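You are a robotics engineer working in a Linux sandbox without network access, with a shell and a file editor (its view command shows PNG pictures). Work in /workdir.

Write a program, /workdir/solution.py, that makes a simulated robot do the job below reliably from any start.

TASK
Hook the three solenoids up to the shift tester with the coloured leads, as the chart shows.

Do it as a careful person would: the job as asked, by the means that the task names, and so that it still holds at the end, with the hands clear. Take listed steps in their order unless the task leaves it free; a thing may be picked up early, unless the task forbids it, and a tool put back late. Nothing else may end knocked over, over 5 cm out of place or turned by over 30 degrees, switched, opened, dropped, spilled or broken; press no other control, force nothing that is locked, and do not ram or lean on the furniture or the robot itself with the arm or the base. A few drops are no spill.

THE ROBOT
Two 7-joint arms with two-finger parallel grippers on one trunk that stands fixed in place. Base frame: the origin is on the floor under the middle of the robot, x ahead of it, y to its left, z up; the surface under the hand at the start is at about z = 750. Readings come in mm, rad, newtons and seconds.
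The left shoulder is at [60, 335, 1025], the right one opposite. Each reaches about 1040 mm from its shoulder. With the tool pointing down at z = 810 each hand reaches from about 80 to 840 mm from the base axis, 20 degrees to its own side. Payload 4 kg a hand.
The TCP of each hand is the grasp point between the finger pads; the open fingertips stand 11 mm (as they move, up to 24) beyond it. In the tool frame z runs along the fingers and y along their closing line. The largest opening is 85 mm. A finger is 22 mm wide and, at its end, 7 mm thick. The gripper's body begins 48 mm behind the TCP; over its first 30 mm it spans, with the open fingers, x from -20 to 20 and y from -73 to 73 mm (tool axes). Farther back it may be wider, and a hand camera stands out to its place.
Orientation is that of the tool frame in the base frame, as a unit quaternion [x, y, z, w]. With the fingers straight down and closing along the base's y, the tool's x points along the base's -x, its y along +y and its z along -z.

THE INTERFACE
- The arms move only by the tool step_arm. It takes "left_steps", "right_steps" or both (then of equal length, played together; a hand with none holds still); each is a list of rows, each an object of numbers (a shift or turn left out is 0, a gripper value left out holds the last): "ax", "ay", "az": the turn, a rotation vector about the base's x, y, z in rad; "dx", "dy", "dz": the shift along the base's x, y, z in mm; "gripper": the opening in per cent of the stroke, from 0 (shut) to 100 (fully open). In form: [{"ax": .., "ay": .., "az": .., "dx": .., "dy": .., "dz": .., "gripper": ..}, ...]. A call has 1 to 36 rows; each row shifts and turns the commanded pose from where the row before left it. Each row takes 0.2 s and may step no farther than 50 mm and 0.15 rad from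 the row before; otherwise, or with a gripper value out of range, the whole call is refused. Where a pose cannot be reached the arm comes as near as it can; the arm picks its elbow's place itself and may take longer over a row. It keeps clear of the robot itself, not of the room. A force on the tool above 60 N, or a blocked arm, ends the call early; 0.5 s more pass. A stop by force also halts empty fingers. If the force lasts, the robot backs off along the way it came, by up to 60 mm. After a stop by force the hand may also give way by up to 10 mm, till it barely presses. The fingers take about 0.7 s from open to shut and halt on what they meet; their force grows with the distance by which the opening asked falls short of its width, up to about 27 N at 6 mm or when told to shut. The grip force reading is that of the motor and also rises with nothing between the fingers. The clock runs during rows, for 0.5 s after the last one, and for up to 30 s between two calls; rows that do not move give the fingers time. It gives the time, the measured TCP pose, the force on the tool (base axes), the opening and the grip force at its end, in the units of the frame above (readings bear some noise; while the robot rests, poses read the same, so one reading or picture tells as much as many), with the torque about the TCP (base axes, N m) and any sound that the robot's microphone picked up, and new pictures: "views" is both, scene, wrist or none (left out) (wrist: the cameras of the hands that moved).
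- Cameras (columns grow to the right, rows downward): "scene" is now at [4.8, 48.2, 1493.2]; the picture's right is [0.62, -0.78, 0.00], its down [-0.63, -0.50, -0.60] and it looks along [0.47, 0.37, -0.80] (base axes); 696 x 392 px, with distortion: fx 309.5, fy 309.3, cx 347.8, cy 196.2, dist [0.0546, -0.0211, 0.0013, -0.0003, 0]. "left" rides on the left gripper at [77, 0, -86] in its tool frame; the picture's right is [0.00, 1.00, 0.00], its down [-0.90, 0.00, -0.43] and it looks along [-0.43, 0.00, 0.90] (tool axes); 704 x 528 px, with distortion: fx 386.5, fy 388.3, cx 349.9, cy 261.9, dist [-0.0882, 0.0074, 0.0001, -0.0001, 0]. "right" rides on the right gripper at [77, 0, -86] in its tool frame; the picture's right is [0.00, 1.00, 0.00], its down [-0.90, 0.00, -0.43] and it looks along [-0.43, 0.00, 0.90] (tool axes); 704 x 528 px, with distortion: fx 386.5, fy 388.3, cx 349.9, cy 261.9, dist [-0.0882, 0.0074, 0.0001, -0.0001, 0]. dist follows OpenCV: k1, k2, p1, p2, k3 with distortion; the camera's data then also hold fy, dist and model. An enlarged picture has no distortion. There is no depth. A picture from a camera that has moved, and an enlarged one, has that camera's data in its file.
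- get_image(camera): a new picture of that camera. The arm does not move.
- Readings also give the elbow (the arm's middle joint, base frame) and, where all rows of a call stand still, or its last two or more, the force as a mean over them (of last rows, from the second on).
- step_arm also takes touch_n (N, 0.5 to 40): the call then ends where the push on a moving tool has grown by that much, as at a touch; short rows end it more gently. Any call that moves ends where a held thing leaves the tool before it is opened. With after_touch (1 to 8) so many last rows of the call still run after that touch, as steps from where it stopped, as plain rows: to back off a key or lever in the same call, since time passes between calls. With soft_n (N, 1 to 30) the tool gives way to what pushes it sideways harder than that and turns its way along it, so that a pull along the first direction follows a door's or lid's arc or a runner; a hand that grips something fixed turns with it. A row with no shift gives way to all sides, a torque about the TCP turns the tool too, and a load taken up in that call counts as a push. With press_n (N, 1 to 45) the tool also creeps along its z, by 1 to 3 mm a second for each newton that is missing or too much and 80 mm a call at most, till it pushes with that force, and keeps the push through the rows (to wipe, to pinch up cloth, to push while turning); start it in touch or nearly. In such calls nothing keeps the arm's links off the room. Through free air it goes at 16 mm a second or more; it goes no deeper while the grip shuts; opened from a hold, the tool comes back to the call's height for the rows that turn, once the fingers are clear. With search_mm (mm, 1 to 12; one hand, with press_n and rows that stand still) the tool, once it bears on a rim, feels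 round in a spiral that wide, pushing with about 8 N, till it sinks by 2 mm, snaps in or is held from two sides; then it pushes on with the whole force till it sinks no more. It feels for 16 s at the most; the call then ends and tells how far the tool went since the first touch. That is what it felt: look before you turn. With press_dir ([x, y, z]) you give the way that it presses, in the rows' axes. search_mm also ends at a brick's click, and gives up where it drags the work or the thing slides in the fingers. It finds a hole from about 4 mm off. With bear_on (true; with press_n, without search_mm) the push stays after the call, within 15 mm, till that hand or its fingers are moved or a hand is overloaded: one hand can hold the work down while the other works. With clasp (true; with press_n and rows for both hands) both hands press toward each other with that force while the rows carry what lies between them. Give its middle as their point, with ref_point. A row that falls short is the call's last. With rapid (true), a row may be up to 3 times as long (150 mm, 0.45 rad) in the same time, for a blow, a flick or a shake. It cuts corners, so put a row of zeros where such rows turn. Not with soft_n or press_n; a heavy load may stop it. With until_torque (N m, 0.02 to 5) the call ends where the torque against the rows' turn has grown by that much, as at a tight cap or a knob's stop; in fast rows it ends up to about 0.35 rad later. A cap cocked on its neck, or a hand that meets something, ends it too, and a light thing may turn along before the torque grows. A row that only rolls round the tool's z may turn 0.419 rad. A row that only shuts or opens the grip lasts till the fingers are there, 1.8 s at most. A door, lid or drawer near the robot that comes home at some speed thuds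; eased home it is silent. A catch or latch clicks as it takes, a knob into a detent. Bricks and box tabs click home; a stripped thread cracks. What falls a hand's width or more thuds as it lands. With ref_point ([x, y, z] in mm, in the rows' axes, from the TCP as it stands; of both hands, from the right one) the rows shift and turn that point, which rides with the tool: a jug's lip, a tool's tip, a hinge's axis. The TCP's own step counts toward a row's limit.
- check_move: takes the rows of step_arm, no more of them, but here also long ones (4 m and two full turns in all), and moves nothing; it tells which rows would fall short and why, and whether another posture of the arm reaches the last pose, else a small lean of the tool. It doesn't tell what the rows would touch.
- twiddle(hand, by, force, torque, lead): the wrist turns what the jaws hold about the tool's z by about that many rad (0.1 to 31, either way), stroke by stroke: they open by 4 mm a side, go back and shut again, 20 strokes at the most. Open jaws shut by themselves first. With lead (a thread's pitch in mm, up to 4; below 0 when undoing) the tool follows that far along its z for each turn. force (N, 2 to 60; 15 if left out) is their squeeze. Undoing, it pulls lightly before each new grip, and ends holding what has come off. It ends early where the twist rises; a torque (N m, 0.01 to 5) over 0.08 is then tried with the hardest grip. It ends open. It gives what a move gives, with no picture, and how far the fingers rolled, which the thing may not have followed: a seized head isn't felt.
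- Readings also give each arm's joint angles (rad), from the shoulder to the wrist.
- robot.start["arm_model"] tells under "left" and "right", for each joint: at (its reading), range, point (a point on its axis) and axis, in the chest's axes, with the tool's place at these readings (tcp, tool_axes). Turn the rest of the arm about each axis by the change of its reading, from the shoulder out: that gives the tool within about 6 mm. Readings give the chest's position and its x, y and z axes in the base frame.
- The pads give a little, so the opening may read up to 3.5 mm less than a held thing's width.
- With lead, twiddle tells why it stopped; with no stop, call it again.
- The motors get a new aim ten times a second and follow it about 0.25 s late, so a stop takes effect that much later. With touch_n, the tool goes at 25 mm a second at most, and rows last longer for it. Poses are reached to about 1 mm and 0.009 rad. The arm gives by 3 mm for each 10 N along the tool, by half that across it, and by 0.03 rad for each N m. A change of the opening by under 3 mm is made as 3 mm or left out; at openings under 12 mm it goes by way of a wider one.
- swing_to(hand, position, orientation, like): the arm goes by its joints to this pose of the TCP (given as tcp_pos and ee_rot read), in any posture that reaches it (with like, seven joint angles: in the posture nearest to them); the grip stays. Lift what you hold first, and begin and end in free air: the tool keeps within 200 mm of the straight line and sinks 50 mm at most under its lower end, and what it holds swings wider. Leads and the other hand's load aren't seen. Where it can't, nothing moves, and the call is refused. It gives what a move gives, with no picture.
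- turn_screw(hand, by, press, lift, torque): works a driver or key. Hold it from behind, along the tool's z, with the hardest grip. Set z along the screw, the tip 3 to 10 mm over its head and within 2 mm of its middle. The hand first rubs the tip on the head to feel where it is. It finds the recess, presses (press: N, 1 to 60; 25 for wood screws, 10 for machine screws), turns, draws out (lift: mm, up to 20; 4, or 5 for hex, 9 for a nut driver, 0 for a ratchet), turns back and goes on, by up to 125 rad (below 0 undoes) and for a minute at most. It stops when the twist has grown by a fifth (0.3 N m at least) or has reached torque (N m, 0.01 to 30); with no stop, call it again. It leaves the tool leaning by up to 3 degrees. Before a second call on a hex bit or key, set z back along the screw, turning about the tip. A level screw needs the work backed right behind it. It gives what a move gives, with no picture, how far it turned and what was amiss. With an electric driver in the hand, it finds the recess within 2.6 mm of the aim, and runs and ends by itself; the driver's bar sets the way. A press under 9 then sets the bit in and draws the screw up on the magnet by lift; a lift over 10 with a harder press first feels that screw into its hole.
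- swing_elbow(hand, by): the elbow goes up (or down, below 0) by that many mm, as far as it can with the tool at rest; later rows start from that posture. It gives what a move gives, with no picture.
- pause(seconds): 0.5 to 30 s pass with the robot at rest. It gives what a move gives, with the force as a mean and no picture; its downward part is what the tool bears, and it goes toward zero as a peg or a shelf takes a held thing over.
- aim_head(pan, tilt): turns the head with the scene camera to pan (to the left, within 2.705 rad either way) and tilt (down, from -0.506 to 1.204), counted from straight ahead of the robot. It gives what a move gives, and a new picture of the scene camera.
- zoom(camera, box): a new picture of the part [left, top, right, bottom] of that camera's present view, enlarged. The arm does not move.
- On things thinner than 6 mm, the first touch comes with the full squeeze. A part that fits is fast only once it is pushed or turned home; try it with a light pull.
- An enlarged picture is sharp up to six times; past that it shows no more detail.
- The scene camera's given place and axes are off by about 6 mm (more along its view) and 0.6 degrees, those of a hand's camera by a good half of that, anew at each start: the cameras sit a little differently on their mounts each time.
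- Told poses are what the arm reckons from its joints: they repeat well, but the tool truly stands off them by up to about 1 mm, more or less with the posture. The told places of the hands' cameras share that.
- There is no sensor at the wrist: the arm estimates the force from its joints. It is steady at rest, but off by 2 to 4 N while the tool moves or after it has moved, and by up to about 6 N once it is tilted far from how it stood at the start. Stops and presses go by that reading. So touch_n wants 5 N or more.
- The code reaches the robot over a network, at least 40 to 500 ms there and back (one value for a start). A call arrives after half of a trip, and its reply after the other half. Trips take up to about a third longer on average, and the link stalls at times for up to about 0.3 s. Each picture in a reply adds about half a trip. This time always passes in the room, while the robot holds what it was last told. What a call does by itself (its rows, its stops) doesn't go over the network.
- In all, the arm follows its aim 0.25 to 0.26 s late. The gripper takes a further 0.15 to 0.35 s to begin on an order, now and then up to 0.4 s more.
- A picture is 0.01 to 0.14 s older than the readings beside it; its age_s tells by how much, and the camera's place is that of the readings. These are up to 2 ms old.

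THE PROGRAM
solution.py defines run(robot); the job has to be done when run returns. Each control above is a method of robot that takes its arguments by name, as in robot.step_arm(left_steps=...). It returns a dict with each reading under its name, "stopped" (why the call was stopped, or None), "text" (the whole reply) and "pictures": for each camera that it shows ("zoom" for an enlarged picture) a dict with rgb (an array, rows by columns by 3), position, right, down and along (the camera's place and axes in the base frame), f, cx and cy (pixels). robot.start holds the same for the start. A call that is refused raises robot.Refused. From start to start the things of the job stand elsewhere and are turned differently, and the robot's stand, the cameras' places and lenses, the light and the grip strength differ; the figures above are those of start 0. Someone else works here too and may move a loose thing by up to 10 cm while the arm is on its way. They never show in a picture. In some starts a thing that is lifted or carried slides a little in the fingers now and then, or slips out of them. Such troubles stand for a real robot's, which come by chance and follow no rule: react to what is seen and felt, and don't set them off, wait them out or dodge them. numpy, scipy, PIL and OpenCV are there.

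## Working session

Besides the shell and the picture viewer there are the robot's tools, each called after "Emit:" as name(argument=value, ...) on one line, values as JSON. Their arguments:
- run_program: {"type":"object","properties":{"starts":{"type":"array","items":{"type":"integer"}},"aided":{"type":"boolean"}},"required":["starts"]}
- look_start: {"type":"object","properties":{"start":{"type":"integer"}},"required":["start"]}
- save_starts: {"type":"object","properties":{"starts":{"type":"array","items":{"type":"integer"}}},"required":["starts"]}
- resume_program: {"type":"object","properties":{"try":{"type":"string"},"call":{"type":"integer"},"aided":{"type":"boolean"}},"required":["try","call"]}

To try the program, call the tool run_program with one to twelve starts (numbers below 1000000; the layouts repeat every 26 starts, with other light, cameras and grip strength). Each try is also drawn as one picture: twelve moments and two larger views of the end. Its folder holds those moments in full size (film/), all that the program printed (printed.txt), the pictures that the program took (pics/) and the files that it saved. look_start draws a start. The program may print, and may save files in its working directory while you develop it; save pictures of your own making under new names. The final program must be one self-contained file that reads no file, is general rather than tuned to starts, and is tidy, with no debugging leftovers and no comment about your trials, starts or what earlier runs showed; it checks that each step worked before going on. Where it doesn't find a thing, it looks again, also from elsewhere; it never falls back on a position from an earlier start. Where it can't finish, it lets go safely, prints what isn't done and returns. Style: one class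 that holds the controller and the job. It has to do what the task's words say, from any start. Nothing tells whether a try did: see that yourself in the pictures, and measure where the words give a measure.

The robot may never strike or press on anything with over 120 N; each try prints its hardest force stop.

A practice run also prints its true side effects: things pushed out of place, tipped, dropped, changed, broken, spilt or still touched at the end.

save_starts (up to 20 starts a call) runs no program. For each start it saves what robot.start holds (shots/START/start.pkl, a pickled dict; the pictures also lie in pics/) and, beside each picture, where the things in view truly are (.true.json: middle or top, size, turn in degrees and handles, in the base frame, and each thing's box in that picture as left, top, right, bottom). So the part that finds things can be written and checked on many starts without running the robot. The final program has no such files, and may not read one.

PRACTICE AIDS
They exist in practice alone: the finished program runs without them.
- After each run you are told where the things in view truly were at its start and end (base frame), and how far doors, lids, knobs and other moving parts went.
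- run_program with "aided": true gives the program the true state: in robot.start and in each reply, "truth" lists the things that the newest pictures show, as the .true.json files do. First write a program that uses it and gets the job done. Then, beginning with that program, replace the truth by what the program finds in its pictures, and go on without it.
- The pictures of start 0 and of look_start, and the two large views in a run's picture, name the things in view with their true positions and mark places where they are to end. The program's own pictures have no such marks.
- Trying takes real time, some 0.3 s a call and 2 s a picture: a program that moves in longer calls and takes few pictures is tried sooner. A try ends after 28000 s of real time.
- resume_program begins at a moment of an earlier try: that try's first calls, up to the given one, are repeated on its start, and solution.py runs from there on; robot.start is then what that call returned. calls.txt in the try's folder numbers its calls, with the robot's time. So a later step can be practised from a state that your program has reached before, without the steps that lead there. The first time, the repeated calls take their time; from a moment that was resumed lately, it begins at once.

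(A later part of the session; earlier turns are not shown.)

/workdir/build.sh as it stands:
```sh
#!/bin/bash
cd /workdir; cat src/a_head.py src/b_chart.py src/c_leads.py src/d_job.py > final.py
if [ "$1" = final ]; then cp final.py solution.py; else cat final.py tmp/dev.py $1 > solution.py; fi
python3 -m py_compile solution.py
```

```bash
cd /workdir && sed -n 1,420p src/d_job.py
```

```text
# ---------------------------------------------------------------- the job

class HookUp:
    """Moves the left arm, looks through its camera and does the job.

    An end is a pair of a lead's colour and a kind of plug.
    """

    def __init__(self, robot):
        self.robot = robot
        self.state = robot.start
        self.lens = make_view(robot.start["pictures"]["left"])
        self.lens_in_tool = chain(inverse(self.tool()), self.lens["told"])
        self.mount = np.zeros(6)
        self.bench = BENCH_Z
        self.units = {}
        self.labels = {}
        self.wiring = {}
        self.seated = set()
        self.views = []
        self.plugs = {}
        self.failures = Counter()
        self.shifts = Counter()
        self.popped = False

    # ---- moving

    def tool(self, hand="left"):
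        return (np.array(self.state[hand + "_tcp_pos"], float),
                Rotation.from_quat(self.state[hand + "_ee_rot"]).as_matrix())

    def force(self):
        return np.array(self.state["left_force"], float)

    def heard(self, sound):
        return any(line.startswith("heard") and sound in line for line in self.state["text"].splitlines())

    def play(self, rows, hand="left", **options):
        """Plays any number of rows; tells whether they ran to their end."""
        for first in range(0, len(rows), 36):
            self.state = self.robot.step_arm(**{hand + "_steps": rows[first:first + 36]}, **options)
            self.popped |= self.heard("pop")
            if self.state["stopped"]:
                return False
        return True

    def go(self, pose, gap=None, stride=35.0, hand="left", **options):
        """Moves straight to a pose; tells whether the hand got there."""
        rows = rows_between(self.tool(hand), pose, stride)
        if gap is not None:
            rows[0]["gripper"] = 100 * gap / STROKE
        return self.play(rows + [{}], hand, **options) and np.linalg.norm(self.tool(hand)[0] - pose[0]) < 6

    def set_gap(self, gap):
        """Opens or shuts the fingers; gives the width at which they halt."""
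        self.play([{"gripper": 100 * gap / STROKE}, {}])
        return self.state["left_gripper_width"]

    def rise(self):
        position, axes = self.tool()
        if position[2] < self.bench + CLEAR_HEIGHT - 5:
            self.go((np.r_[position[:2], self.bench + CLEAR_HEIGHT], axes))

    def travel(self, pose, gap=STROKE):
        """Moves the empty hand to a pose high over the bench."""
        self.rise()
        return self.go(pose, gap)

    def solids(self):
        """Everything that the hand has to keep clear of, as pairs of a pose and a box."""
        return ([(unit, box) for kind, unit in self.units.items() for box in BOXES[kind]]
                + [(self.socket(end), SEATED_BOX) for end in self.seated])

    def socket(self, end):
        unit = self.units[end[1]]
        return sockets_of(unit)[self.wiring[end]], unit[1]

    def neighbours(self, end=None):
        """The solids of the loose plugs, but for that of one end."""
        return [solid for other, plug in self.plugs.items() if other != end for solid in plug_solids(plug, other[1])]

    def has_room(self, pose, gap, margin=2.5):
        return abs(yaw_of(pose[1])) < WIDEST_YAW and clearance(self.solids(), pose, gap) > margin

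    def way_is_clear(self, poses, gap):
        return all(self.has_room(pose, gap) for a, b in zip(poses, poses[1:]) for pose in poses_between(a, b, 12))

    # ---- looking

    def facing(self, target, yaw, lean, distance):
        """The pose from which the hand camera sees a point from that far, clear of the fingers."""
        axes = tool_axes(yaw, lean)
        ray = axes @ self.lens_in_tool[1] @ unit_vector(np.array([0, -0.15, 1.0]))
        return target - distance * ray - axes @ self.lens_in_tool[0], axes

    def look(self, points=None):
        """A view from the hand camera; enlarged round the points, if there are any."""
        if points is None:
            picture = self.robot.get_image(camera="left")["pictures"]["left"]
        else:
            now = mounted(dict(self.lens, told=chain(self.tool(), self.lens_in_tool)), self.mount)
            picture = self.robot.zoom(camera="left", box=box_round(now, points))["pictures"]["zoom"]
        return mounted(make_view(picture), self.mount)

    # ---- getting ready

    def get_ready(self):
        """Takes the right hand out of the way and brings the left arm into its working posture."""
        self.go((np.array([330.0, -380.0, 1080.0]), FINGERS_DOWN), hand="right")
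        self.state = self.robot.swing_to(hand="left", position=[520, 400, 1030], like=WORK_POSTURE,
                                         orientation=Rotation.from_matrix(tool_axes(0)).as_quat().tolist())

    def find_units(self):
        """Finds the tester and the valve body, and calibrates the hand camera on their sockets."""
        for y in (400, 300, 520, 180):
            self.travel((np.array([470.0, y, 1080.0]), tool_axes(0, 0.45)))
            rough = spot_units(self.look(), self.bench)
            if len(rough) < 2:
                continue
            sightings = {kind: self.sight(kind, unit) for kind, unit in rough.items()}
            if min(map(len, sightings.values())) < 3:
                continue
            mount, units, misfit = adjust(sum(sightings.values(), []), rough)
            if misfit < 2.0:
                self.mount, self.units = mount, units
                self.bench = np.mean([unit[0][2] for unit in units.values()]) - SOCKET_HEIGHT
                self.labels = {kind: read_labels(mounted(sightings[kind][0][1], mount), units[kind], kind) for kind in units}
                return True
        return False

    def sight(self, kind, unit):
        """Looks at a unit's sockets from several sides."""
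        sightings = []
        for yaw, lean, distance in ((0, 0.7, 210), (0.55, 0.45, 210), (-0.55, 0.45, 210), (0, LEAN, 210)):
            self.travel(self.facing(unit[0], heading(unit[1][:, 0]) + yaw, lean, distance))
            view = self.look(place(unit, corners([(0, 55), (-70, 70), (-15, 40)])))
            pixels = see_sockets(view, unit, kind)
            if pixels is not None:
                sightings.append((kind, view, pixels))
        return sightings

    def find_wiring(self):
        """Reads the chart, which stands behind the units."""
        behind = np.mean([place(unit, [215, -15, 105]) for unit in self.units.values()], axis=0)
        for aside, distance in ((0, 450), (-80, 420), (80, 420), (-180, 470), (180, 470)):
            middle = behind + [0, aside, 0]
            self.travel(self.facing(middle, 0, 0.8, distance))
            view = self.look(middle + corners([(0, 0), (-290, 290), (-110, 110)]))
            self.wiring = read_chart(view, middle, self.labels)
            if self.wiring:
                return True
        return False

    # ---- finding the loose plugs

    def foot(self):
        """The point on the bench between the fronts of the units."""
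        return np.r_[np.mean([unit[0][:2] for unit in self.units.values()], axis=0), self.bench]

    def area(self, height):
        """A grid over the part of the bench where the leads can lie."""
        return plane_grid(self.foot() + [-170, 0, height], [1, 0, 0], [0, 1, 0], (600, 1000), 1.0)

    def survey(self, loose):
        """Takes views of the bench till they show the loose ends, and notes how these lie."""
        self.views, fits = [], []
        for x, y, z, lean in STATIONS:
            self.travel((self.foot() + [x, y, z], tool_axes(0, lean)))
            view = mark_leads(self.look(), self.solids())
            self.views.append(view)
            for colour in {colour for colour, _ in loose}:
                kinds = [kind for kind in PLUGS if (colour, kind) in loose]
                seen = [see_plug(view, colour, kinds, near, self.bench) for near in plug_spots(view, colour, self.area(8))]
                fits += [(colour, *fit) for fit in seen if fit]
            self.plugs = {}
            for colour, kind, plug, _ in sorted(fits, key=lambda fit: fit[3]):
                if all(np.linalg.norm(plug[0] - other[0]) > 12 for other in self.plugs.values()):
                    self.plugs.setdefault((colour, kind), plug)
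            if len(self.views) >= 3 and len(self.plugs) == len(loose):
                return

    def look_closely(self, end):
        """Looks at a plug from over its cable and notes how it lies; gives the view, or None if it isn't there."""
        colour, kind = end
        plug = self.plugs[end]
        self.travel(self.facing(plug[0], np.clip(heading(plug[1][:, 0]), -2.4, 2.4), LEAN, 240))
        view = self.look(place(on_bench(plug, self.bench), corners([(-50, 60), (-45, 45), (0, 0)])))
        seen = see_plug(view, colour, PLUGS, plug[0], self.bench, np.pi / 16)
        if seen is None or seen[0] != kind or np.linalg.norm(seen[1][0] - plug[0]) > 15:
            return None
        self.plugs[end] = seen[1]
        self.views.append(mark_leads(view, self.solids()))
        return self.views[-1]

    def hidden_end(self, end):
        """A guess at an end that wasn't made out: where its cable gets farthest from the other end."""
        area = self.area(CABLE / 2)
        points = area[opened(filled(self.views, end[0], area), 2)]
        if not len(points):
            return None
        other = (end[0], "flat" if end[1] == "round" else "round")
        start = self.plugs.get(other, self.socket(other))[0]
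        return points[np.argmax(np.linalg.norm(points - start, axis=1))], np.eye(3)

    def is_cramped(self, end, plug):
        """Whether the units or the plugs in them leave the hand no room to take a plug."""
        return not self.has_room(plug_grip(plug, SHALLOW), PLUGS[end[1]]["size"][1] + 10)

    def crowding(self, end, plug, spare=0.0):
        """How badly the other leads' plugs and hanging cables are in the way of a grip on a plug."""
        width = PLUGS[end[1]]["size"][1]
        lack = spare - 3 - clearance(self.neighbours(end), plug_grip(plug, SHALLOW), width + 10)
        return 5 * max(lack, 0) + np.sqrt(clutter(self.views, end[0], on_bench(plug, self.bench), width + spare, HANGING))

    def drawback(self, end, plug):
        """How bad a place would be for a loose plug."""
        x, y, _ = plug[0] - self.foot()
        amiss = [min(x + 105, 270 - abs(y)), x + 20, 350 - plug[0][0], abs(y) - 350, 100 * (abs(heading(plug[1][:, 0])) - 2.1)]
        amiss += [np.linalg.norm(plug[0] - place(self.socket(other), [-70, 0, 0])) - 320
                  for other in self.seated if other[0] == end[0]]
        return 2 * np.maximum(amiss, 0).sum() + self.crowding(end, plug, 10.0)

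    # ---- taking and moving

    def set_down_at(self, pose, gap, slack):
        """Lowers the fingers to a pose till they touch; tells whether they got to within the slack of it."""
        if self.travel(shifted(pose, 115 * UP), gap) and self.go(shifted(pose, 65 * UP)):
            if self.go(shifted(pose, 11 * UP), touch_n=8):
                self.go(pose, stride=2.5, touch_n=6)
        return np.linalg.norm(self.tool()[0] - pose[0]) < slack

    def take(self, grip, width, slack):
        """Sets the fingers down round a thing and shuts them; tells whether they hold it."""
        if self.set_down_at(grip, width + 10, slack) and abs(self.set_gap(0) - width + 0.5) < 2.5:
            return True
        self.set_gap(width + 10)
        return False

    def lay_down(self, grip, width):
        """Lowers what the fingers hold, and opens them so wide that it can't stay wedged between them."""
        self.go(shifted(grip, 1.5 * UP), stride=10, touch_n=6)
        gaps = [gap for gap in (width + 25, width + 16) if self.has_room(self.tool(), gap)]
        self.set_gap(max(gaps, default=width + 9))

    def cable_grips(self, end, plug):
        """Poses in which the fingers have room to take a lead's cable, the nearest to its plug first."""
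        area = self.area(CABLE / 2)
        for spot in cable_spots(filled(self.views, end[0], area), area, plug[0]):
            for way in (spot[1][:, 0], -spot[1][:, 0]):
                grip = (spot[0] + FINGER * UP, tool_axes(heading(way), 0))
                if (self.has_room(grip, CABLE + 10) and clearance(self.neighbours(), grip, CABLE + 10) > 0
                        and clutter(self.views, end[0], spot, CABLE, LYING + HANGING) == 0):
                    yield grip
                    break

    def open_place(self, end, plug, grip):
        """Where to move a grip on the cable, so that the plug comes to lie free; None if it can't move."""
        arm = plug[0] - grip[0]
        toward = unit_vector(arm * [1, 1, 0])
        follows = np.clip(1.25 - arm @ toward / 200, 0.3, 1)
        tethers = [place(self.socket(other), [-70, 0, 0]) for other in self.seated if other[0] == end[0]]
        options = []
        for length, way, twist in itertools.product((50, 75, 100, 130, 160), np.arange(12) * np.pi / 6,
                                                    (0, 0.8, -0.8) if follows > 0.9 else (0,)):
            shift, turned = turn("z", way)[:, 0] * length, turn("z", twist)
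            drawn = toward * min(shift @ toward, 0)
            moved = (grip[0] + turned @ arm + drawn + follows * (shift - drawn), turned @ plug[1])
            goal = (grip[0] + shift, turned @ grip[1])
            strain = sum(max(np.linalg.norm(goal[0] - tether) + arm @ toward - 320, 0) for tether in tethers)
            options.append((0.2 * length + 15 * abs(twist) + 2 * strain + self.drawback(end, moved), goal))
        for _, goal in sorted(options, key=lambda option: option[0])[:20]:
            if self.way_is_clear([grip, goal], CABLE + 10):
                return goal
        return None

    def shift_aside(self, end):
        """Takes a lead by its cable and moves it into the open; tells whether there was a grip to try."""
        plug = self.plugs.get(end) or self.hidden_end(end)
        if plug is None:
            return False
        first = 2 * (self.shifts[end] % 3)
        for grip in itertools.islice(self.cable_grips(end, plug), first, first + 3):
            goal = self.open_place(end, plug, grip)
            if goal is None:
                continue
            if self.take(shifted(grip, -3.5 * UP), CABLE, slack=7):
                if self.go(shifted(grip, 40 * UP), touch_n=10):
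                    self.go(shifted(goal, 40 * UP), touch_n=10)
                position, axes = self.tool()
                self.lay_down((np.r_[position[:2], grip[0][2] + 2], axes), CABLE)
            return True
        return False

    def nudge(self, end):
        """Sets the shut fingers on a plug and slides it toward more room; tells whether there was a way to."""
        if end not in self.plugs or self.look_closely(end) is None:
            return False
        plug = self.plugs[end]
        top = plug[0] + (extent(plug[1], end[1], UP) / 2 + FINGER) * UP
        options = []
        for way, yaw in itertools.product(np.arange(12) * np.pi / 6, (heading(plug[1][:, 0]), 0.0)):
            shift = turn("z", heading(plug[1][:, 0]) + way)[:, 0] * 40
            start = (top, tool_axes(yaw, 0))
            if self.way_is_clear([start, shifted(start, shift)], 0.0):
                follows = 0.35 + 0.35 * abs(np.sin(way))
                cost = self.drawback(end, shifted(plug, follows * shift)) + self.crowding(end, shifted(plug, shift / 5))
                options.append((cost - 5 * follows + (yaw == 0), start, shift))
        if not options:
            return False
        _, start, shift = min(options, key=lambda option: option[0])
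        if self.set_down_at(shifted(start, -4 * UP), 0.0, slack=10):
            self.play([row(-1.2 * UP)] + [row(shift / 12)] * 12)
        return True

    def tip_over(self, end):
        """Pushes a flat connector that stands on its side over onto its face, to each side in turn."""
        spot = on_bench(self.plugs[end], self.bench)
        for side in ((1, -1), (-1, 1))[self.shifts[end] % 2]:
            start, stop = (chain(spot, ([0, side * y, 16.5 + FINGER], tool_axes(0, 0))) for y in (-23, 10))
            if self.way_is_clear([start, stop], 0.0):
                if self.set_down_at(start, 0.0, slack=3):
                    self.go(stop, stride=3, touch_n=10)
                return

    # ---- plugging in

    def hand_at(self, socket, kind, hold, depth, offset=(0, 0)):
        """The tool's pose that puts the tip of the held plug that deep into a socket."""
        middle = [depth - PLUGS[kind]["size"][0] / 2 - PLUGS[kind]["nose"], *offset]
        return chain((place(socket, middle), socket[1]), inverse(hold))

    def way_to(self, goal, gap):
        """Poses that lead the held plug from the bench, over the other leads, to a pose before its socket."""
        position, axes = self.tool()
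        for height, back in itertools.product((90, 120, 150), (25, 75)):
            level, lane = self.bench + height, goal[0][0] - back
            way = [(np.r_[position[:2], level], axes),
                   (np.array([min(position[0], lane), position[1], level]), axes),
                   (np.array([lane, goal[0][1], level]), goal[1]),
                   (np.r_[goal[0][:2], level], goal[1])]
            if self.way_is_clear(way, gap):
                break
        return [pose for k, pose in enumerate(way) if k != 1 or position[0] > lane] + [goal]

    def take_aim(self, end, hold):
        """The socket and the plug in the hand as the camera sees them now; None if the plug is amiss."""
        colour, kind = end
        guess = chain(self.tool(), hold)
        plug = see_held(self.look(place(guess, corners([(-24, 26), (-12, 12), (-10, 11)]))), colour, kind, guess)
        if plug is None:
            return None, None
        socket = self.socket(end)
        view = self.look(place(socket, corners([(0, 0), (-15, 15), (-16, 16)])))
        score, point = peak(*match_socket(view, socket, kind, (25, 29) if kind == "round" else (25, 19)))
        return (point, socket[1]) if score > 0.55 else socket, chain(inverse(self.tool()), plug)

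    def push_home(self, socket, kind, hold, offset):
        """Pushes the plug into its socket; tells whether it snapped in. It ends with no push left."""
        axis = socket[1][:, 0]
        for depth in (-8, -4, -1.5):
            self.go(self.hand_at(socket, kind, hold, depth, offset), stride=10)
        entry, rest = self.tool()[0] + 1.5 * axis, self.force()
        snapped, push, aside = False, 0.0, np.zeros(3)
        for _ in range(26):
            self.play([row(1.4 * axis + (0.08 * aside if push > 4 else 0))])
            load = self.force() - rest
            push, depth = -load @ axis, (self.tool()[0] - entry) @ axis
            aside, snapped = load + push * axis, self.heard("snap")
            if snapped or push > 28 or (push > 9 and depth < 1.5) or depth > PLUGS[kind]["nose"] + 4:
                break
        for _ in range(5):
            load = self.force() - rest
            if np.linalg.norm(load) < 4:
                break
            self.play([row(load * [0.42, 0.12, 0.12])])
        return snapped

    def insert(self, end, hold):
        """Takes aim and pushes, a few times if need be; tells whether the plug is in and let go of."""
        kind, width = end[1], PLUGS[end[1]]["size"][1]
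        for offset in ((0, 0), (0, 0), (0, 1.3), (0, -1.3), (1.3, 0), (-1.3, 0)):
            socket, hold = self.take_aim(end, hold)
            if hold is None or not self.has_room(self.hand_at(socket, kind, hold, PLUGS[kind]["nose"]), width, 1.0):
                return False
            if self.push_home(socket, kind, hold, offset):
                self.set_gap(width + 7)
                self.go(shifted(self.tool(), 30 * UP - 6 * socket[1][:, 0]), stride=10)
                return True
            self.go(self.hand_at(socket, kind, hold, -STANDOFF), stride=10)
        return False

    def plug_in(self, end, height):
        """Takes a plug from the bench and plugs it in; else it is laid back."""
        kind, width = end[1], PLUGS[end[1]]["size"][1]
        grip = plug_grip(self.plugs[end], height)
        if not self.take(grip, width, slack=SHALLOW + 3 - height):
            return False
        hold = inverse(plug_grip((np.zeros(3), np.eye(3)), height + self.tool()[0][2] - grip[0][2]))
        way = self.way_to(self.hand_at(self.socket(end), kind, hold, -STANDOFF), width)
        passed = list(itertools.takewhile(lambda pose: self.go(pose, touch_n=10), way))
        if len(passed) == len(way) and self.insert(end, hold):
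            self.seated.add(end)
            return True
        if self.state["left_gripper_width"] > 2:
            for pose in reversed(passed):
                self.go(pose, touch_n=12)
            self.lay_down(grip, width)
        return False

    def check_seated(self):
        """Looks at the plugs in their sockets, and counts only those as seated that are seen to be home."""
        self.popped = False
        for kind, unit in self.units.items():
            doubtful = {end for end in self.seated if end[1] == kind}
            for yaw, lean in ((0, 0.15), (0.6, 0.0), (-0.6, 0.0)):
                if doubtful:
                    self.travel(self.facing(place(unit, [-14, 0, 0]), heading(unit[1][:, 0]) + yaw, lean, 230))
                    view = self.look(place(unit, corners([(-50, 15), (-70, 70), (0, 0)])))
```

```bash
cd /workdir && sed -n 420,1000p src/d_job.py; cat tmp/dev.py; cat tmp/sum.py
```

```text
                    view = self.look(place(unit, corners([(-50, 15), (-70, 70), (0, 0)])))
                    doubtful = {end for end in doubtful if not is_home(view, *end, self.socket(end))}
            self.seated -= doubtful

    # ---- the order of the work

    def rank(self, end):
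        """Leads that the others would bury come first, then a lead that is begun, then the inner leads.

        Flat connectors go before round plugs, which fit however the cable is twisted.
        """
        colour, kind = end
        places = [plug[0] - self.foot() for other, plug in self.plugs.items() if other[0] == colour]
        exposed = any(x > -135 and abs(y) < 210 for x, y, _ in places)
        begun = any(other[0] == colour for other in self.seated)
        span = np.linalg.norm(self.socket((colour, "round"))[0] - self.socket((colour, "flat"))[0])
        return self.failures[end] // 2, not exposed, not begun, kind != "flat", round(span / 20), -self.plugs[end][0][0]

    def make_room(self, end, ways):
        """Tries the ways to free an end, with another one first each time; tells whether one was taken."""
        taken = any(way(end) for way in (ways if self.shifts[end] % 2 == 0 else ways[::-1]))
        self.shifts[end] += 1
        return taken

    def try_end(self, end):
        """Plugs an end in, or lays it flat, unless a close look shows it hemmed in; tells whether it was touched."""
        allowed = 3 + 4 * max(self.shifts[end] - 1, 0)
        if self.is_cramped(end, self.plugs[end]) or self.crowding(end, self.plugs[end]) > allowed + 12:
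            return False
        view = self.look_closely(end)
        plug, width = self.plugs[end], PLUGS[end[1]]["size"][1]
        if view is None or self.is_cramped(end, plug) or self.crowding(end, plug) > allowed:
            return False
        if abs(roll_of(plug)) > 0.9:
            self.tip_over(end)
            self.shifts[end] += 1
            return True
        deep = plug_grip(plug, DEEP)
        free = (abs(roll_of(plug)) < 0.1 and self.has_room(deep, width + 10)
                and clearance(self.neighbours(end), deep, width + 10) > 0
                and clutter([view], end[0], on_bench(plug, self.bench), width, LYING) == 0)
        if not self.plug_in(end, DEEP if free else SHALLOW):
            self.failures[end] += 1
        return True

    def next_step(self):
        """Surveys the bench, then frees one loose end or plugs it in."""
        loose = sorted(set(self.wiring) - self.seated)
        self.survey(loose)
        ends = sorted(self.plugs, key=self.rank)
        for end in ends:
            if self.shifts[end] < 3 and self.is_cramped(end, self.plugs[end]):
                if self.make_room(end, [self.shift_aside, self.nudge]):
                    return
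        if any(self.try_end(end) for end in ends if self.failures[end] <= 2 * self.shifts[end] + 1):
            return
        for end in sorted(loose, key=lambda end: self.shifts[end]):
            if self.make_room(end, [self.nudge, self.shift_aside]):
                return

    def work(self):
        self.get_ready()
        if not self.find_units():
            return "the tester and the valve body were not found; nothing is hooked up"
        if not self.find_wiring():
            return "the chart could not be read; nothing is hooked up"
        for _ in range(MOST_STEPS):
            self.next_step()
            if self.popped or self.seated == set(self.wiring):
                self.check_seated()
                if self.seated == set(self.wiring):
                    return None
        return "not plugged in: " + ", ".join(f"the {c} lead's {k} plug" for c, k in sorted(set(self.wiring) - self.seated))


def run(robot):
    job = HookUp(robot)
    amiss = job.work()
    job.rise()
    print("Not done: " + amiss if amiss else "All three leads are hooked up as the chart shows.")

# ---- development logging
import pickle, time as _t
np.set_printoptions(precision=2,suppress=True,linewidth=200)
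_LOG=open('log.txt','w')
def _L(*a): print(*a,file=_LOG,flush=True)
def _f(x):
    if isinstance(x,tuple) and len(x)==2 and isinstance(x[1],np.ndarray) and x[1].shape==(3,3):
        return f"<{np.round(x[0],1).tolist()} ypr{np.round(Rotation.from_matrix(x[1]).as_euler('ZYX'),3).tolist()}>"
    if isinstance(x,dict): return 'view' if 'rgb' in x else '{'+', '.join(f'{k}:{_f(v)}' for k,v in x.items())+'}'
    if isinstance(x,(list,tuple)): return '('+', '.join(_f(v) for v in x)+')'
    if isinstance(x,(float,np.floating)): return f'{x:.2f}'
    return str(x)
_depth=[0]; _calls=[0]
class _R:
    def __init__(s,r): s._r=r; s.start=r.start; s.Refused=r.Refused; s.n=0
    def __getattr__(s,k):
        fn=getattr(s._r,k)
        def w(**kw):
            o=fn(**kw); _calls[0]+=1
            if k in('step_arm','swing_to','pause'):
                h=[l for l in o['text'].split('\n') if l.startswith('heard') or 'fell short' in l or 'short' in l]
                _L('  '*_depth[0]+f"#{_calls[0]} {o['time']:.0f}s p{o['left_tcp_pos']} F{o['left_force']} w{o['left_gripper_width']}/{o['left_finger_force']}",(o['stopped'] or '')[:110],*h, *([np.array(o['left_joint angles'])] if k=='swing_to' or np.abs(o['left_joint angles']).max()>2.95 else []))
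            else: _L('  '*_depth[0]+f'#{_calls[0]} {k}', *[f"\n      T {t['name']} {t['centre']} {t.get('yaw')} {t.get('tilt')}" for t in o.get('truth',[]) if k=='zoom' and ('plug' in t['name'] or 'connector' in t['name'])])
            return o
        return w
def _wrap(name,fn,method):
    def w(*a,**k):
        args=a[1:] if method else a
        if method: _L('  '*_depth[0]+f'> {name}',' '.join(_f(x) for x in args if not isinstance(x,list)),_f(a[0].plugs.get(args[0])) if name in('shift_aside','nudge','tip_over','plug_in','try_end') else '')
        _depth[0]+=1; r=fn(*a,**k); _depth[0]-=1
        _L('  '*_depth[0]+f'< {name}',_f(r) if name!='survey' else 'view '*len(a[0].views)+_f(a[0].plugs), f'{_f(a[0].plugs[args[0]])} crowd {a[0].crowding(args[0],a[0].plugs[args[0]]):.0f}' if name in('look_closely','try_end') else ''); return r
    return w
for _n in 'find_units find_wiring survey look_closely take lay_down shift_aside open_place hidden_end take_aim push_home plug_in check_seated tip_over nudge try_end'.split():
    if hasattr(HookUp,_n): setattr(HookUp,_n,_wrap(_n,getattr(HookUp,_n),True))
for _n in 'adjust read_chart see_held is_home'.split(): globals()[_n]=_wrap(_n,globals()[_n],False)
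_fp=fit_plug
def fit_plug(camera,body,relief,kind,near,choices,spread):
    r=_fp(camera,body,relief,kind,near,choices,spread)
    if spread[0]<20: _L('  '*_depth[0]+'fit',_f(chain(inverse((near,choices[len(choices)//2])),r[0])),round(r[1],3))
    return r
_ms=match_socket
def match_socket(view,unit,kind,size):
    r=_ms(view,unit,kind,size)
    if size[0]<100: s,p=peak(*r); _L('  '*_depth[0]+'socket',round(float(s),2),p-unit[0])
    return r
_ns=HookUp.next_step
def _next(self):
    pickle.dump({k:v for k,v in self.__dict__.items() if k in('mount','bench','units','labels','wiring','seated','failures','shifts')},open(f'state_{_calls[0]:03d}.pkl','wb'))
    _L(f'=== step at call {_calls[0]} seated {sorted(self.seated)} cpu {_t.process_time():.0f}'); return _ns(self)
HookUp.next_step=_next
_run=run
def run(robot): _run(_R(robot))
import sys,re,glob
for d in sys.argv[1:]:
    L=open(d+'/log.txt').read().split('\n'); out=[]; cur=''; last=''; push=0; w=''
    for l in L:
        t=l.strip()
        m=re.match(r'#(\d+) (\d+)s p\[(.*?)\] F\[(.*?)\] w([\d.]+)/([\d.]+)(.*)',t)
        if m:
            last=m; F=[float(x) for x in m[4].split(',')]; push=max(push,-F[0])
            if float(m[6])>20: w=m[6]
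            rest=m[7].strip()
            if m[1]=='2': cur+='' if '-1.0' in rest and '-2.2' in rest else ' '+rest
            elif 'stopped' in rest and not intake: cur+=f' STOP#{m[1]}({"touch" if "changed by" in rest else rest[8:70]})'
            if 'heard' in rest and 'snap' not in rest: cur+=f' {rest[rest.index("heard"):][:24]}#{m[1]}'
            if 'short' in rest: cur+=f' SHORT#{m[1]}'
        if t.startswith(('> take ','> nudge')): intake=True
        elif t.startswith(('< take ','< nudge')) or t.startswith('#1 '): intake=False
        if t.startswith('=== step'): out.append(cur); cur='  c'+t.split()[4]+f' {last[2]}s:'
        elif t.startswith('< adjust'): cur+=' adj '+t.split()[-1]
        elif t.startswith('< find_wiring'): cur+=' wiring '+t.split()[-1]
        elif t.startswith('< survey'): cur+=f" v{t.count('view')}/{t.count(':<')}"
        elif re.match(r'> (shift_aside|nudge|plug_in|tip_over)|< try_end False',t):
            g=re.search(r'<\[([-\d.]+), ([-\d.]+).*?ypr\[([-\d.]+), ([-\d.]+), ([-\d.]+)',t)
            if t[0]=='>': e=re.search(r'\((\w+), (\w+)\)',t); name=e[1][0]+e[2][0].upper()
            cur+=(' skip ' if t[0]=='<' else ' '+t[2:6]+' ')+name+(f'({float(g[1]):.0f},{float(g[2]):.0f},{float(g[3]):.1f}'+(f' roll{float(g[5]):.1f}' if abs(float(g[5]))>.1 else '')+')' if g else '(?)')+('c'+t.split()[-1] if t[0]=='<' else '')+('hi' if ' 25.00 ' in t else '')
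        elif t.startswith('> try_end'): e=re.search(r'\((\w+), (\w+)\)',t); name=e[1][0]+e[2][0].upper()
        elif t.startswith('< shift_aside False') or t.startswith('< nudge False'): cur+='=no'
        elif t.startswith('< look_closely None'): cur+=' UNSEEN'
        elif t.startswith('> lay_down') or t.startswith('> nudge'): intake=True
        elif t.startswith('< lay_down'): intake=False
        elif t.startswith('< take False'): cur+=f' TAKEFAIL#{last[1]}'
        elif t.startswith('> take_aim'): aim=True
        elif t.startswith('fit <') and aim: g=re.match(r'fit <\[(.*?)\] ypr\[.*?, (.*?),.*> (.*)',t); cur+=f' [{g[1].replace(" ","")} {float(g[2]):.2f} e{float(g[3]):.2f}]' if max(abs(float(x)) for x in g[1].split(','))>2.2 or abs(float(g[2]))>.08 or float(g[3])>.07 else ''
        elif t.startswith('< see_held None'): cur+=' NOHOLD'
        elif t.startswith('socket') and float(t.split()[1])<.8: cur+=' sock'+t.split()[1]
        elif t.startswith('> push_home'): push=0
        elif t.startswith('< push_home'): cur+=f' {"IN" if "True" in t else "MISS#"+last[1]}{push:.0f}N'.replace('N'+f'{push:.0f}N',f'N {push:.0f}N')
        elif t.startswith('< plug_in False'): cur+=' FAIL'
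        elif t.startswith('> check_seated'): cur+=' check'; aim=False
        elif t.startswith('< is_home'): cur+=' '+t.split()[-1][0]
    out.append(cur)
    print(d,f'grip {w} end {last[2]}s',open(d+'/printed.txt').read().strip()[-150:]); print('\n'.join(out))
```

```bash
cd /workdir && sed -i 's/allowed = 3 + 4 \* max/allowed = 6.5 + 3 * max/' src/d_job.py && ./build.sh && mkdir -p tmp/src_v3 && cp src/*.py tmp/src_v3/ && cp final.py tmp/final_016.py && ls runs | tail -5; nproc
```

```text
014_start5
014_start8
015_start11
015_start20
015_start8
2
```

Emit:
run_program(starts=[0,5,8,17,27,28,29,30], aided=true)

```text
start 0: the program ran to its end; ended at 859 s after 493 calls; force stops 0; side effects: none; picture: runs/016_start0/film.png
truly, at the start (base frame, mm): red test lead middle [593.0, 517.0, 753.0]; red round-pin plug middle [538.0, 720.0, 757.0], turned 12.0 degrees; red flat connector middle [649.0, 316.0, 757.0], turned -168.0 degrees; yellow test lead middle [598.0, 385.0, 754.0]; yellow round-pin plug middle [629.0, 593.0, 757.0], turned -10.0 degrees; yellow flat connector middle [574.0, 176.0, 757.0], turned 173.0 degrees; blue test lead middle [552.0, 383.0, 753.0]; blue round-pin plug middle [593.0, 586.0, 758.0], turned -18.0 degrees; blue flat connector middle [534.0, 175.0, 757.0], turned 176.0 degrees; scored rotor middle [570.0, -30.0, 787.0], turned -90.0 degrees; flange nut middle [550.0, -160.0, 801.0], turned -90.0 degrees; pump cover middle [550.0, -210.0, 799.0], turned -90.0 degrees; new rotor middle [550.0, -210.0, 796.0], turned -90.0 degrees
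truly, at the end (base frame, mm): red test lead middle [564.0, 465.0, 786.0]; red round-pin plug middle [645.0, 590.0, 798.0], turned -90.0 degrees; red flat connector middle [645.0, 315.0, 798.0], turned -90.0 degrees; yellow test lead middle [561.0, 411.0, 775.0]; yellow round-pin plug middle [645.0, 545.0, 798.0], turned -90.0 degrees; yellow flat connector middle [645.0, 270.0, 798.0], turned -90.0 degrees; blue test lead middle [539.0, 441.0, 773.0]; blue round-pin plug middle [645.0, 500.0, 798.0], turned -90.0 degrees; blue flat connector middle [645.0, 360.0, 798.0], turned -90.0 degrees; hook-up chart middle [888.0, 420.0, 908.0], turned -91.0 degrees; scored rotor middle [570.0, -30.0, 787.0], turned -90.0 degrees; pump cover middle [550.0, -210.0, 799.0], turned -90.0 degrees; scrap tray middle [570.0, -410.0, 766.0], turned -90.0 degrees; new rotor middle [550.0, -210.0, 796.0], turned -90.0 degrees; flange nut middle [550.0, -160.0, 801.0], turned -90.0 degrees
All three leads are hooked up as the chart shows.

start 5: the program ran to its end; ended at 670 s after 336 calls; force stops 0; side effects: none; picture: runs/016_start5/film.png
truly, at the start (base frame, mm): red test lead middle [612.0, 412.0, 754.0]; red round-pin plug middle [601.0, 623.0, 757.0], turned 5.0 degrees; red flat connector middle [608.0, 202.0, 758.0], turned 175.0 degrees; yellow test lead middle [460.0, 446.0, 753.0]; yellow round-pin plug middle [439.0, 656.0, 757.0], turned 6.0 degrees; yellow flat connector middle [481.0, 237.0, 757.0], turned -174.0 degrees; blue test lead middle [629.0, 234.0, 754.0]; blue round-pin plug middle [629.0, 444.0, 758.0], turned -4.0 degrees; blue flat connector middle [635.0, 24.0, 757.0], turned -179.0 degrees; scored rotor middle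 [570.0, -130.0, 787.0], turned -90.0 degrees; flange nut middle [550.0, -260.0, 801.0], turned -90.0 degrees; pump cover middle [550.0, -310.0, 799.0], turned -90.0 degrees; new rotor middle [550.0, -310.0, 796.0], turned -90.0 degrees
truly, at the end (base frame, mm): red test lead middle [560.0, 356.0, 779.0]; red round-pin plug middle [645.0, 490.0, 798.0], turned -90.0 degrees; red flat connector middle [645.0, 215.0, 798.0], turned -90.0 degrees; yellow test lead middle [559.0, 312.0, 780.0]; yellow round-pin plug middle [646.0, 445.0, 798.0], turned -90.0 degrees; yellow flat connector middle [645.0, 170.0, 798.0], turned -91.0 degrees; blue test lead middle [545.0, 334.0, 773.0]; blue round-pin plug middle [646.0, 400.0, 798.0], turned -90.0 degrees; blue flat connector middle [645.0, 260.0, 798.0], turned -90.0 degrees; hook-up chart middle [877.0, 366.0, 908.0], turned -89.0 degrees; pump cover middle [550.0, -310.0, 799.0], turned -90.0 degrees; new rotor middle [550.0, -310.0, 796.0], turned -90.0 degrees; flange nut middle [550.0, -260.0, 801.0], turned -90.0 degrees; scored rotor middle [570.0, -130.0, 787.0], turned -90.0 degrees; scrap tray middle [570.0, -510.0, 766.0], turned -90.0 degrees
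All three leads are hooked up as the chart shows.

start 8: the program ran to its end; ended at 539 s after 318 calls; force stops 0; side effects: none; picture: runs/016_start8/film.png
truly, at the start (base frame, mm): red test lead middle [655.0, 427.0, 753.0]; red round-pin plug middle [627.0, 634.0, 757.0], turned 7.0 degrees; red flat connector middle [683.0, 220.0, 757.0], turned -178.0 degrees; yellow test lead middle [487.0, 413.0, 753.0]; yellow round-pin plug middle [517.0, 621.0, 757.0], turned -8.0 degrees; yellow flat connector middle [457.0, 205.0, 757.0], turned 172.0 degrees; blue test lead middle [692.0, 452.0, 754.0]; blue round-pin plug middle [732.0, 658.0, 757.0], turned -2.0 degrees; blue flat connector middle [610.0, 261.0, 757.0], turned 151.0 degrees; scored rotor middle [620.0, -130.0, 787.0], turned -90.0 degrees; flange nut middle [600.0, -260.0, 801.0], turned -90.0 degrees
truly, at the end (base frame, mm): red test lead middle [613.0, 358.0, 772.0]; red round-pin plug middle [695.0, 490.0, 798.0], turned -89.0 degrees; red flat connector middle [695.0, 215.0, 798.0], turned -90.0 degrees; yellow test lead middle [608.0, 311.0, 782.0]; yellow round-pin plug middle [695.0, 445.0, 798.0], turned -89.0 degrees; yellow flat connector middle [695.0, 170.0, 798.0], turned -90.0 degrees; blue test lead middle [590.0, 344.0, 773.0]; blue round-pin plug middle [696.0, 400.0, 798.0], turned -90.0 degrees; blue flat connector middle [695.0, 260.0, 798.0], turned -90.0 degrees; hook-up chart middle [929.0, 333.0, 908.0], turned -88.0 degrees; scored rotor middle [620.0, -130.0, 787.0], turned -90.0 degrees; pump cover middle [600.0, -310.0, 799.0], turned -90.0 degrees; new rotor middle [600.0, -310.0, 796.0], turned -90.0 degrees; flange nut middle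 [600.0, -260.0, 801.0], turned -90.0 degrees
All three leads are hooked up as the chart shows.

start 17: the program ran to its end; ended at 546 s after 301 calls; force stops 0; side effects: none; picture: runs/016_start17/film.png
truly, at the start (base frame, mm): red test lead middle [709.0, 256.0, 753.0]; red round-pin plug middle [675.0, 464.0, 757.0], turned 9.0 degrees; red flat connector middle [743.0, 48.0, 757.0], turned -171.0 degrees; yellow test lead middle [483.0, 384.0, 753.0]; yellow round-pin plug middle [442.0, 591.0, 757.0], turned 11.0 degrees; yellow flat connector middle [525.0, 178.0, 757.0], turned -169.0 degrees; blue test lead middle [640.0, 351.0, 753.0]; blue round-pin plug middle [593.0, 556.0, 757.0], turned 13.0 degrees; blue flat connector middle [687.0, 146.0, 757.0], turned -167.0 degrees; scored rotor middle [620.0, -130.0, 787.0], turned -90.0 degrees; flange nut middle [600.0, -260.0, 801.0], turned -90.0 degrees
truly, at the end (base frame, mm): red test lead middle [609.0, 355.0, 780.0]; red round-pin plug middle [696.0, 490.0, 798.0], turned -90.0 degrees; red flat connector middle [695.0, 215.0, 798.0], turned -90.0 degrees; yellow test lead middle [608.0, 311.0, 782.0]; yellow round-pin plug middle [696.0, 445.0, 798.0], turned -90.0 degrees; yellow flat connector middle [695.0, 170.0, 798.0], turned -90.0 degrees; blue test lead middle [590.0, 341.0, 773.0]; blue round-pin plug middle [696.0, 400.0, 798.0], turned -90.0 degrees; blue flat connector middle [695.0, 260.0, 798.0], turned -90.0 degrees; hook-up chart middle [931.0, 331.0, 908.0], turned -89.0 degrees; scored rotor middle [620.0, -130.0, 787.0], turned -90.0 degrees; pump cover middle [600.0, -310.0, 799.0], turned -90.0 degrees; new rotor middle [600.0, -310.0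, 796.0], turned -90.0 degrees; flange nut middle [600.0, -260.0, 801.0], turned -90.0 degrees
All three leads are hooked up as the chart shows.

start 27: the program ran to its end; ended at 60 s after 30 calls; force stops 0; side effects: none; picture: runs/016_start27/film.png
truly, at the start (base frame, mm): red test lead middle [626.0, 474.0, 753.0]; red round-pin plug middle [650.0, 683.0, 757.0], turned -7.0 degrees; red flat connector middle [602.0, 265.0, 757.0], turned 173.0 degrees; yellow test lead middle [477.0, 425.0, 753.0]; yellow round-pin plug middle [461.0, 635.0, 757.0], turned 5.0 degrees; yellow flat connector middle [494.0, 215.0, 757.0], turned -175.0 degrees; blue test lead middle [581.0, 440.0, 753.0]; blue round-pin plug middle [607.0, 650.0, 757.0], turned -7.0 degrees; blue flat connector middle [555.0, 232.0, 757.0], turned 173.0 degrees; scored rotor middle [570.0, -30.0, 787.0], turned -90.0 degrees; flange nut middle [550.0, -160.0, 801.0], turned -90.0 degrees; pump cover middle [550.0, -210.0, 799.0], turned -90.0 degrees; new rotor middle [550.0, -210.0, 796.0], turned -90.0 degrees
truly, at the end (base frame, mm): red test lead middle [626.0, 474.0, 753.0]; red round-pin plug middle [650.0, 683.0, 757.0], turned -7.0 degrees; red flat connector middle [602.0, 265.0, 757.0], turned 173.0 degrees; yellow test lead middle [477.0, 425.0, 753.0]; yellow round-pin plug middle [461.0, 635.0, 757.0], turned 5.0 degrees; yellow flat connector middle [494.0, 215.0, 757.0], turned -175.0 degrees; blue test lead middle [581.0, 440.0, 753.0]; blue round-pin plug middle [607.0, 650.0, 757.0], turned -7.0 degrees; blue flat connector middle [555.0, 232.0, 757.0], turned 173.0 degrees; pump cover middle [550.0, -210.0, 799.0], turned -90.0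 degrees; scrap tray middle [570.0, -410.0, 766.0], turned -90.0 degrees; new rotor middle [550.0, -210.0, 796.0], turned -90.0 degrees; flange nut middle [550.0, -160.0, 801.0], turned -90.0 degrees; hook-up chart middle [883.0, 423.0, 908.0], turned -92.0 degrees
Not done: the chart could not be read; nothing is hooked up

start 28: the program ran to its end; ended at 483 s after 288 calls; force stops 0; side effects: none; picture: runs/016_start28/film.png
truly, at the start (base frame, mm): red test lead middle [624.0, 361.0, 753.0]; red round-pin plug middle [640.0, 571.0, 757.0], turned -4.0 degrees; red flat connector middle [608.0, 151.0, 757.0], turned 176.0 degrees; yellow test lead middle [475.0, 451.0, 754.0]; yellow round-pin plug middle [494.0, 661.0, 757.0], turned -6.0 degrees; yellow flat connector middle [458.0, 242.0, 757.0], turned 175.0 degrees; blue test lead middle [499.0, 319.0, 753.0]; blue round-pin plug middle [437.0, 521.0, 757.0], turned 15.0 degrees; blue flat connector middle [550.0, 116.0, 757.0], turned -165.0 degrees; scored rotor middle [570.0, -130.0, 787.0], turned -90.0 degrees; flange nut middle [550.0, -260.0, 801.0], turned -90.0 degrees
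truly, at the end (base frame, mm): red test lead middle [561.0, 357.0, 774.0]; red round-pin plug middle [645.0, 490.0, 798.0], turned -90.0 degrees; red flat connector middle [645.0, 216.0, 798.0], turned -91.0 degrees; yellow test lead middle [559.0, 311.0, 780.0]; yellow round-pin plug middle [645.0, 445.0, 798.0], turned -90.0 degrees; yellow flat connector middle [645.0, 170.0, 798.0], turned -90.0 degrees; blue test lead middle [540.0, 342.0, 774.0]; blue round-pin plug middle [645.0, 400.0, 798.0], turned -90.0 degrees; blue flat connector middle [645.0, 260.0, 798.0], turned -90.0 degrees; hook-up chart middle [879.0, 331.0, 908.0], turned -88.0 degrees; pump cover middle [550.0, -310.0, 799.0], turned -90.0 degrees; new rotor middle [550.0, -310.0, 796.0], turned -90.0 degrees; flange nut middle [550.0, -260.0, 801.0], turned -90.0 degrees; scored rotor middle [570.0, -130.0, 787.0], turned -90.0 degrees; scrap tray middle [570.0, -510.0, 766.0], turned -90.0 degrees
All three leads are hooked up as the chart shows.

start 29: the program ran to its end; ended at 452 s after 283 calls; force stops 0; side effects: none; picture: runs/016_start29/film.png
truly, at the start (base frame, mm): red test lead middle [552.0, 424.0, 753.0]; red round-pin plug middle [601.0, 629.0, 757.0], turned -13.0 degrees; red flat connector middle [491.0, 223.0, 758.0], turned 161.0 degrees; yellow test lead middle [514.0, 290.0, 753.0]; yellow round-pin plug middle [540.0, 494.0, 757.0], turned -17.0 degrees; yellow flat connector middle [513.0, 82.0, 757.0], turned 175.0 degrees; blue test lead middle [630.0, 387.0, 753.0]; blue round-pin plug middle [689.0, 590.0, 757.0], turned -16.0 degrees; blue flat connector middle [571.0, 185.0, 757.0], turned 164.0 degrees; scored rotor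 middle [620.0, -130.0, 787.0], turned -90.0 degrees
truly, at the end (base frame, mm): red test lead middle [613.0, 358.0, 772.0]; red round-pin plug middle [696.0, 490.0, 798.0], turned -90.0 degrees; red flat connector middle [695.0, 215.0, 798.0], turned -91.0 degrees; yellow test lead middle [608.0, 310.0, 782.0]; yellow round-pin plug middle [696.0, 445.0, 798.0], turned -90.0 degrees; yellow flat connector middle [695.0, 170.0, 798.0], turned -91.0 degrees; blue test lead middle [590.0, 344.0, 774.0]; blue round-pin plug middle [696.0, 400.0, 798.0], turned -90.0 degrees; blue flat connector middle [695.0, 260.0, 798.0], turned -90.0 degrees; hook-up chart middle [932.0, 264.0, 908.0], turned -92.0 degrees; scored rotor middle [620.0, -130.0, 787.0], turned -90.0 degrees; pump cover middle [600.0, -310.0, 799.0], turned -90.0 degrees; new rotor middle [600.0, -310.0, 796.0], turned -90.0 degrees; flange nut middle [600.0, -260.0, 801.0], turned -90.0 degrees
All three leads are hooked up as the chart shows.

start 30: the program ran to its end; ended at 777 s after 451 calls; force stops 0; side effects: none; picture: runs/016_start30/film.png
truly, at the start (base frame, mm): red test lead middle [556.0, 404.0, 753.0]; red round-pin plug middle [544.0, 610.0, 757.0], turned -4.0 degrees; red flat connector middle [557.0, 200.0, 757.0], turned 167.0 degrees; yellow test lead middle [556.0, 459.0, 754.0]; yellow round-pin plug middle [595.0, 665.0, 757.0], turned -10.0 degrees; yellow flat connector middle [510.0, 255.0, 757.0], turned 164.0 degrees; blue test lead middle [616.0, 244.0, 753.0]; blue round-pin plug middle [606.0, 455.0, 757.0], turned 3.0 degrees; blue flat connector middle [625.0, 34.0, 757.0], turned -177.0 degrees; pump cover middle [550.0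, -310.0, 799.0], turned -90.0 degrees; new rotor middle [550.0, -310.0, 796.0], turned -90.0 degrees; scrap tray middle [570.0, -510.0, 766.0], turned -90.0 degrees; flange nut middle [550.0, -260.0, 801.0], turned -90.0 degrees; leaflet middle [809.0, -310.0, 883.0], turned -90.0 degrees; scored rotor middle [570.0, -130.0, 787.0], turned -90.0 degrees
truly, at the end (base frame, mm): red test lead middle [559.0, 353.0, 775.0]; red round-pin plug middle [646.0, 490.0, 798.0], turned -89.0 degrees; red flat connector middle [645.0, 215.0, 798.0], turned -90.0 degrees; yellow test lead middle [541.0, 317.0, 768.0]; yellow round-pin plug middle [549.0, 506.0, 758.0], turned -38.0 degrees; yellow flat connector middle [645.0, 170.0, 798.0], turned -91.0 degrees; blue test lead middle [539.0, 340.0, 774.0]; blue round-pin plug middle [646.0, 400.0, 798.0], turned -90.0 degrees; blue flat connector middle [645.0, 260.0, 798.0], turned -90.0 degrees; pump cover middle [550.0, -310.0, 799.0], turned -90.0 degrees; new rotor middle [550.0, -310.0, 796.0], turned -90.0 degrees; flange nut middle [550.0, -260.0, 801.0], turned -90.0 degrees; hook-up chart middle [889.0, 307.0, 908.0], turned -89.0 degrees; scrap tray middle [570.0, -510.0, 766.0], turned -90.0 degrees
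Not done: not plugged in: the yellow lead's round plug
```

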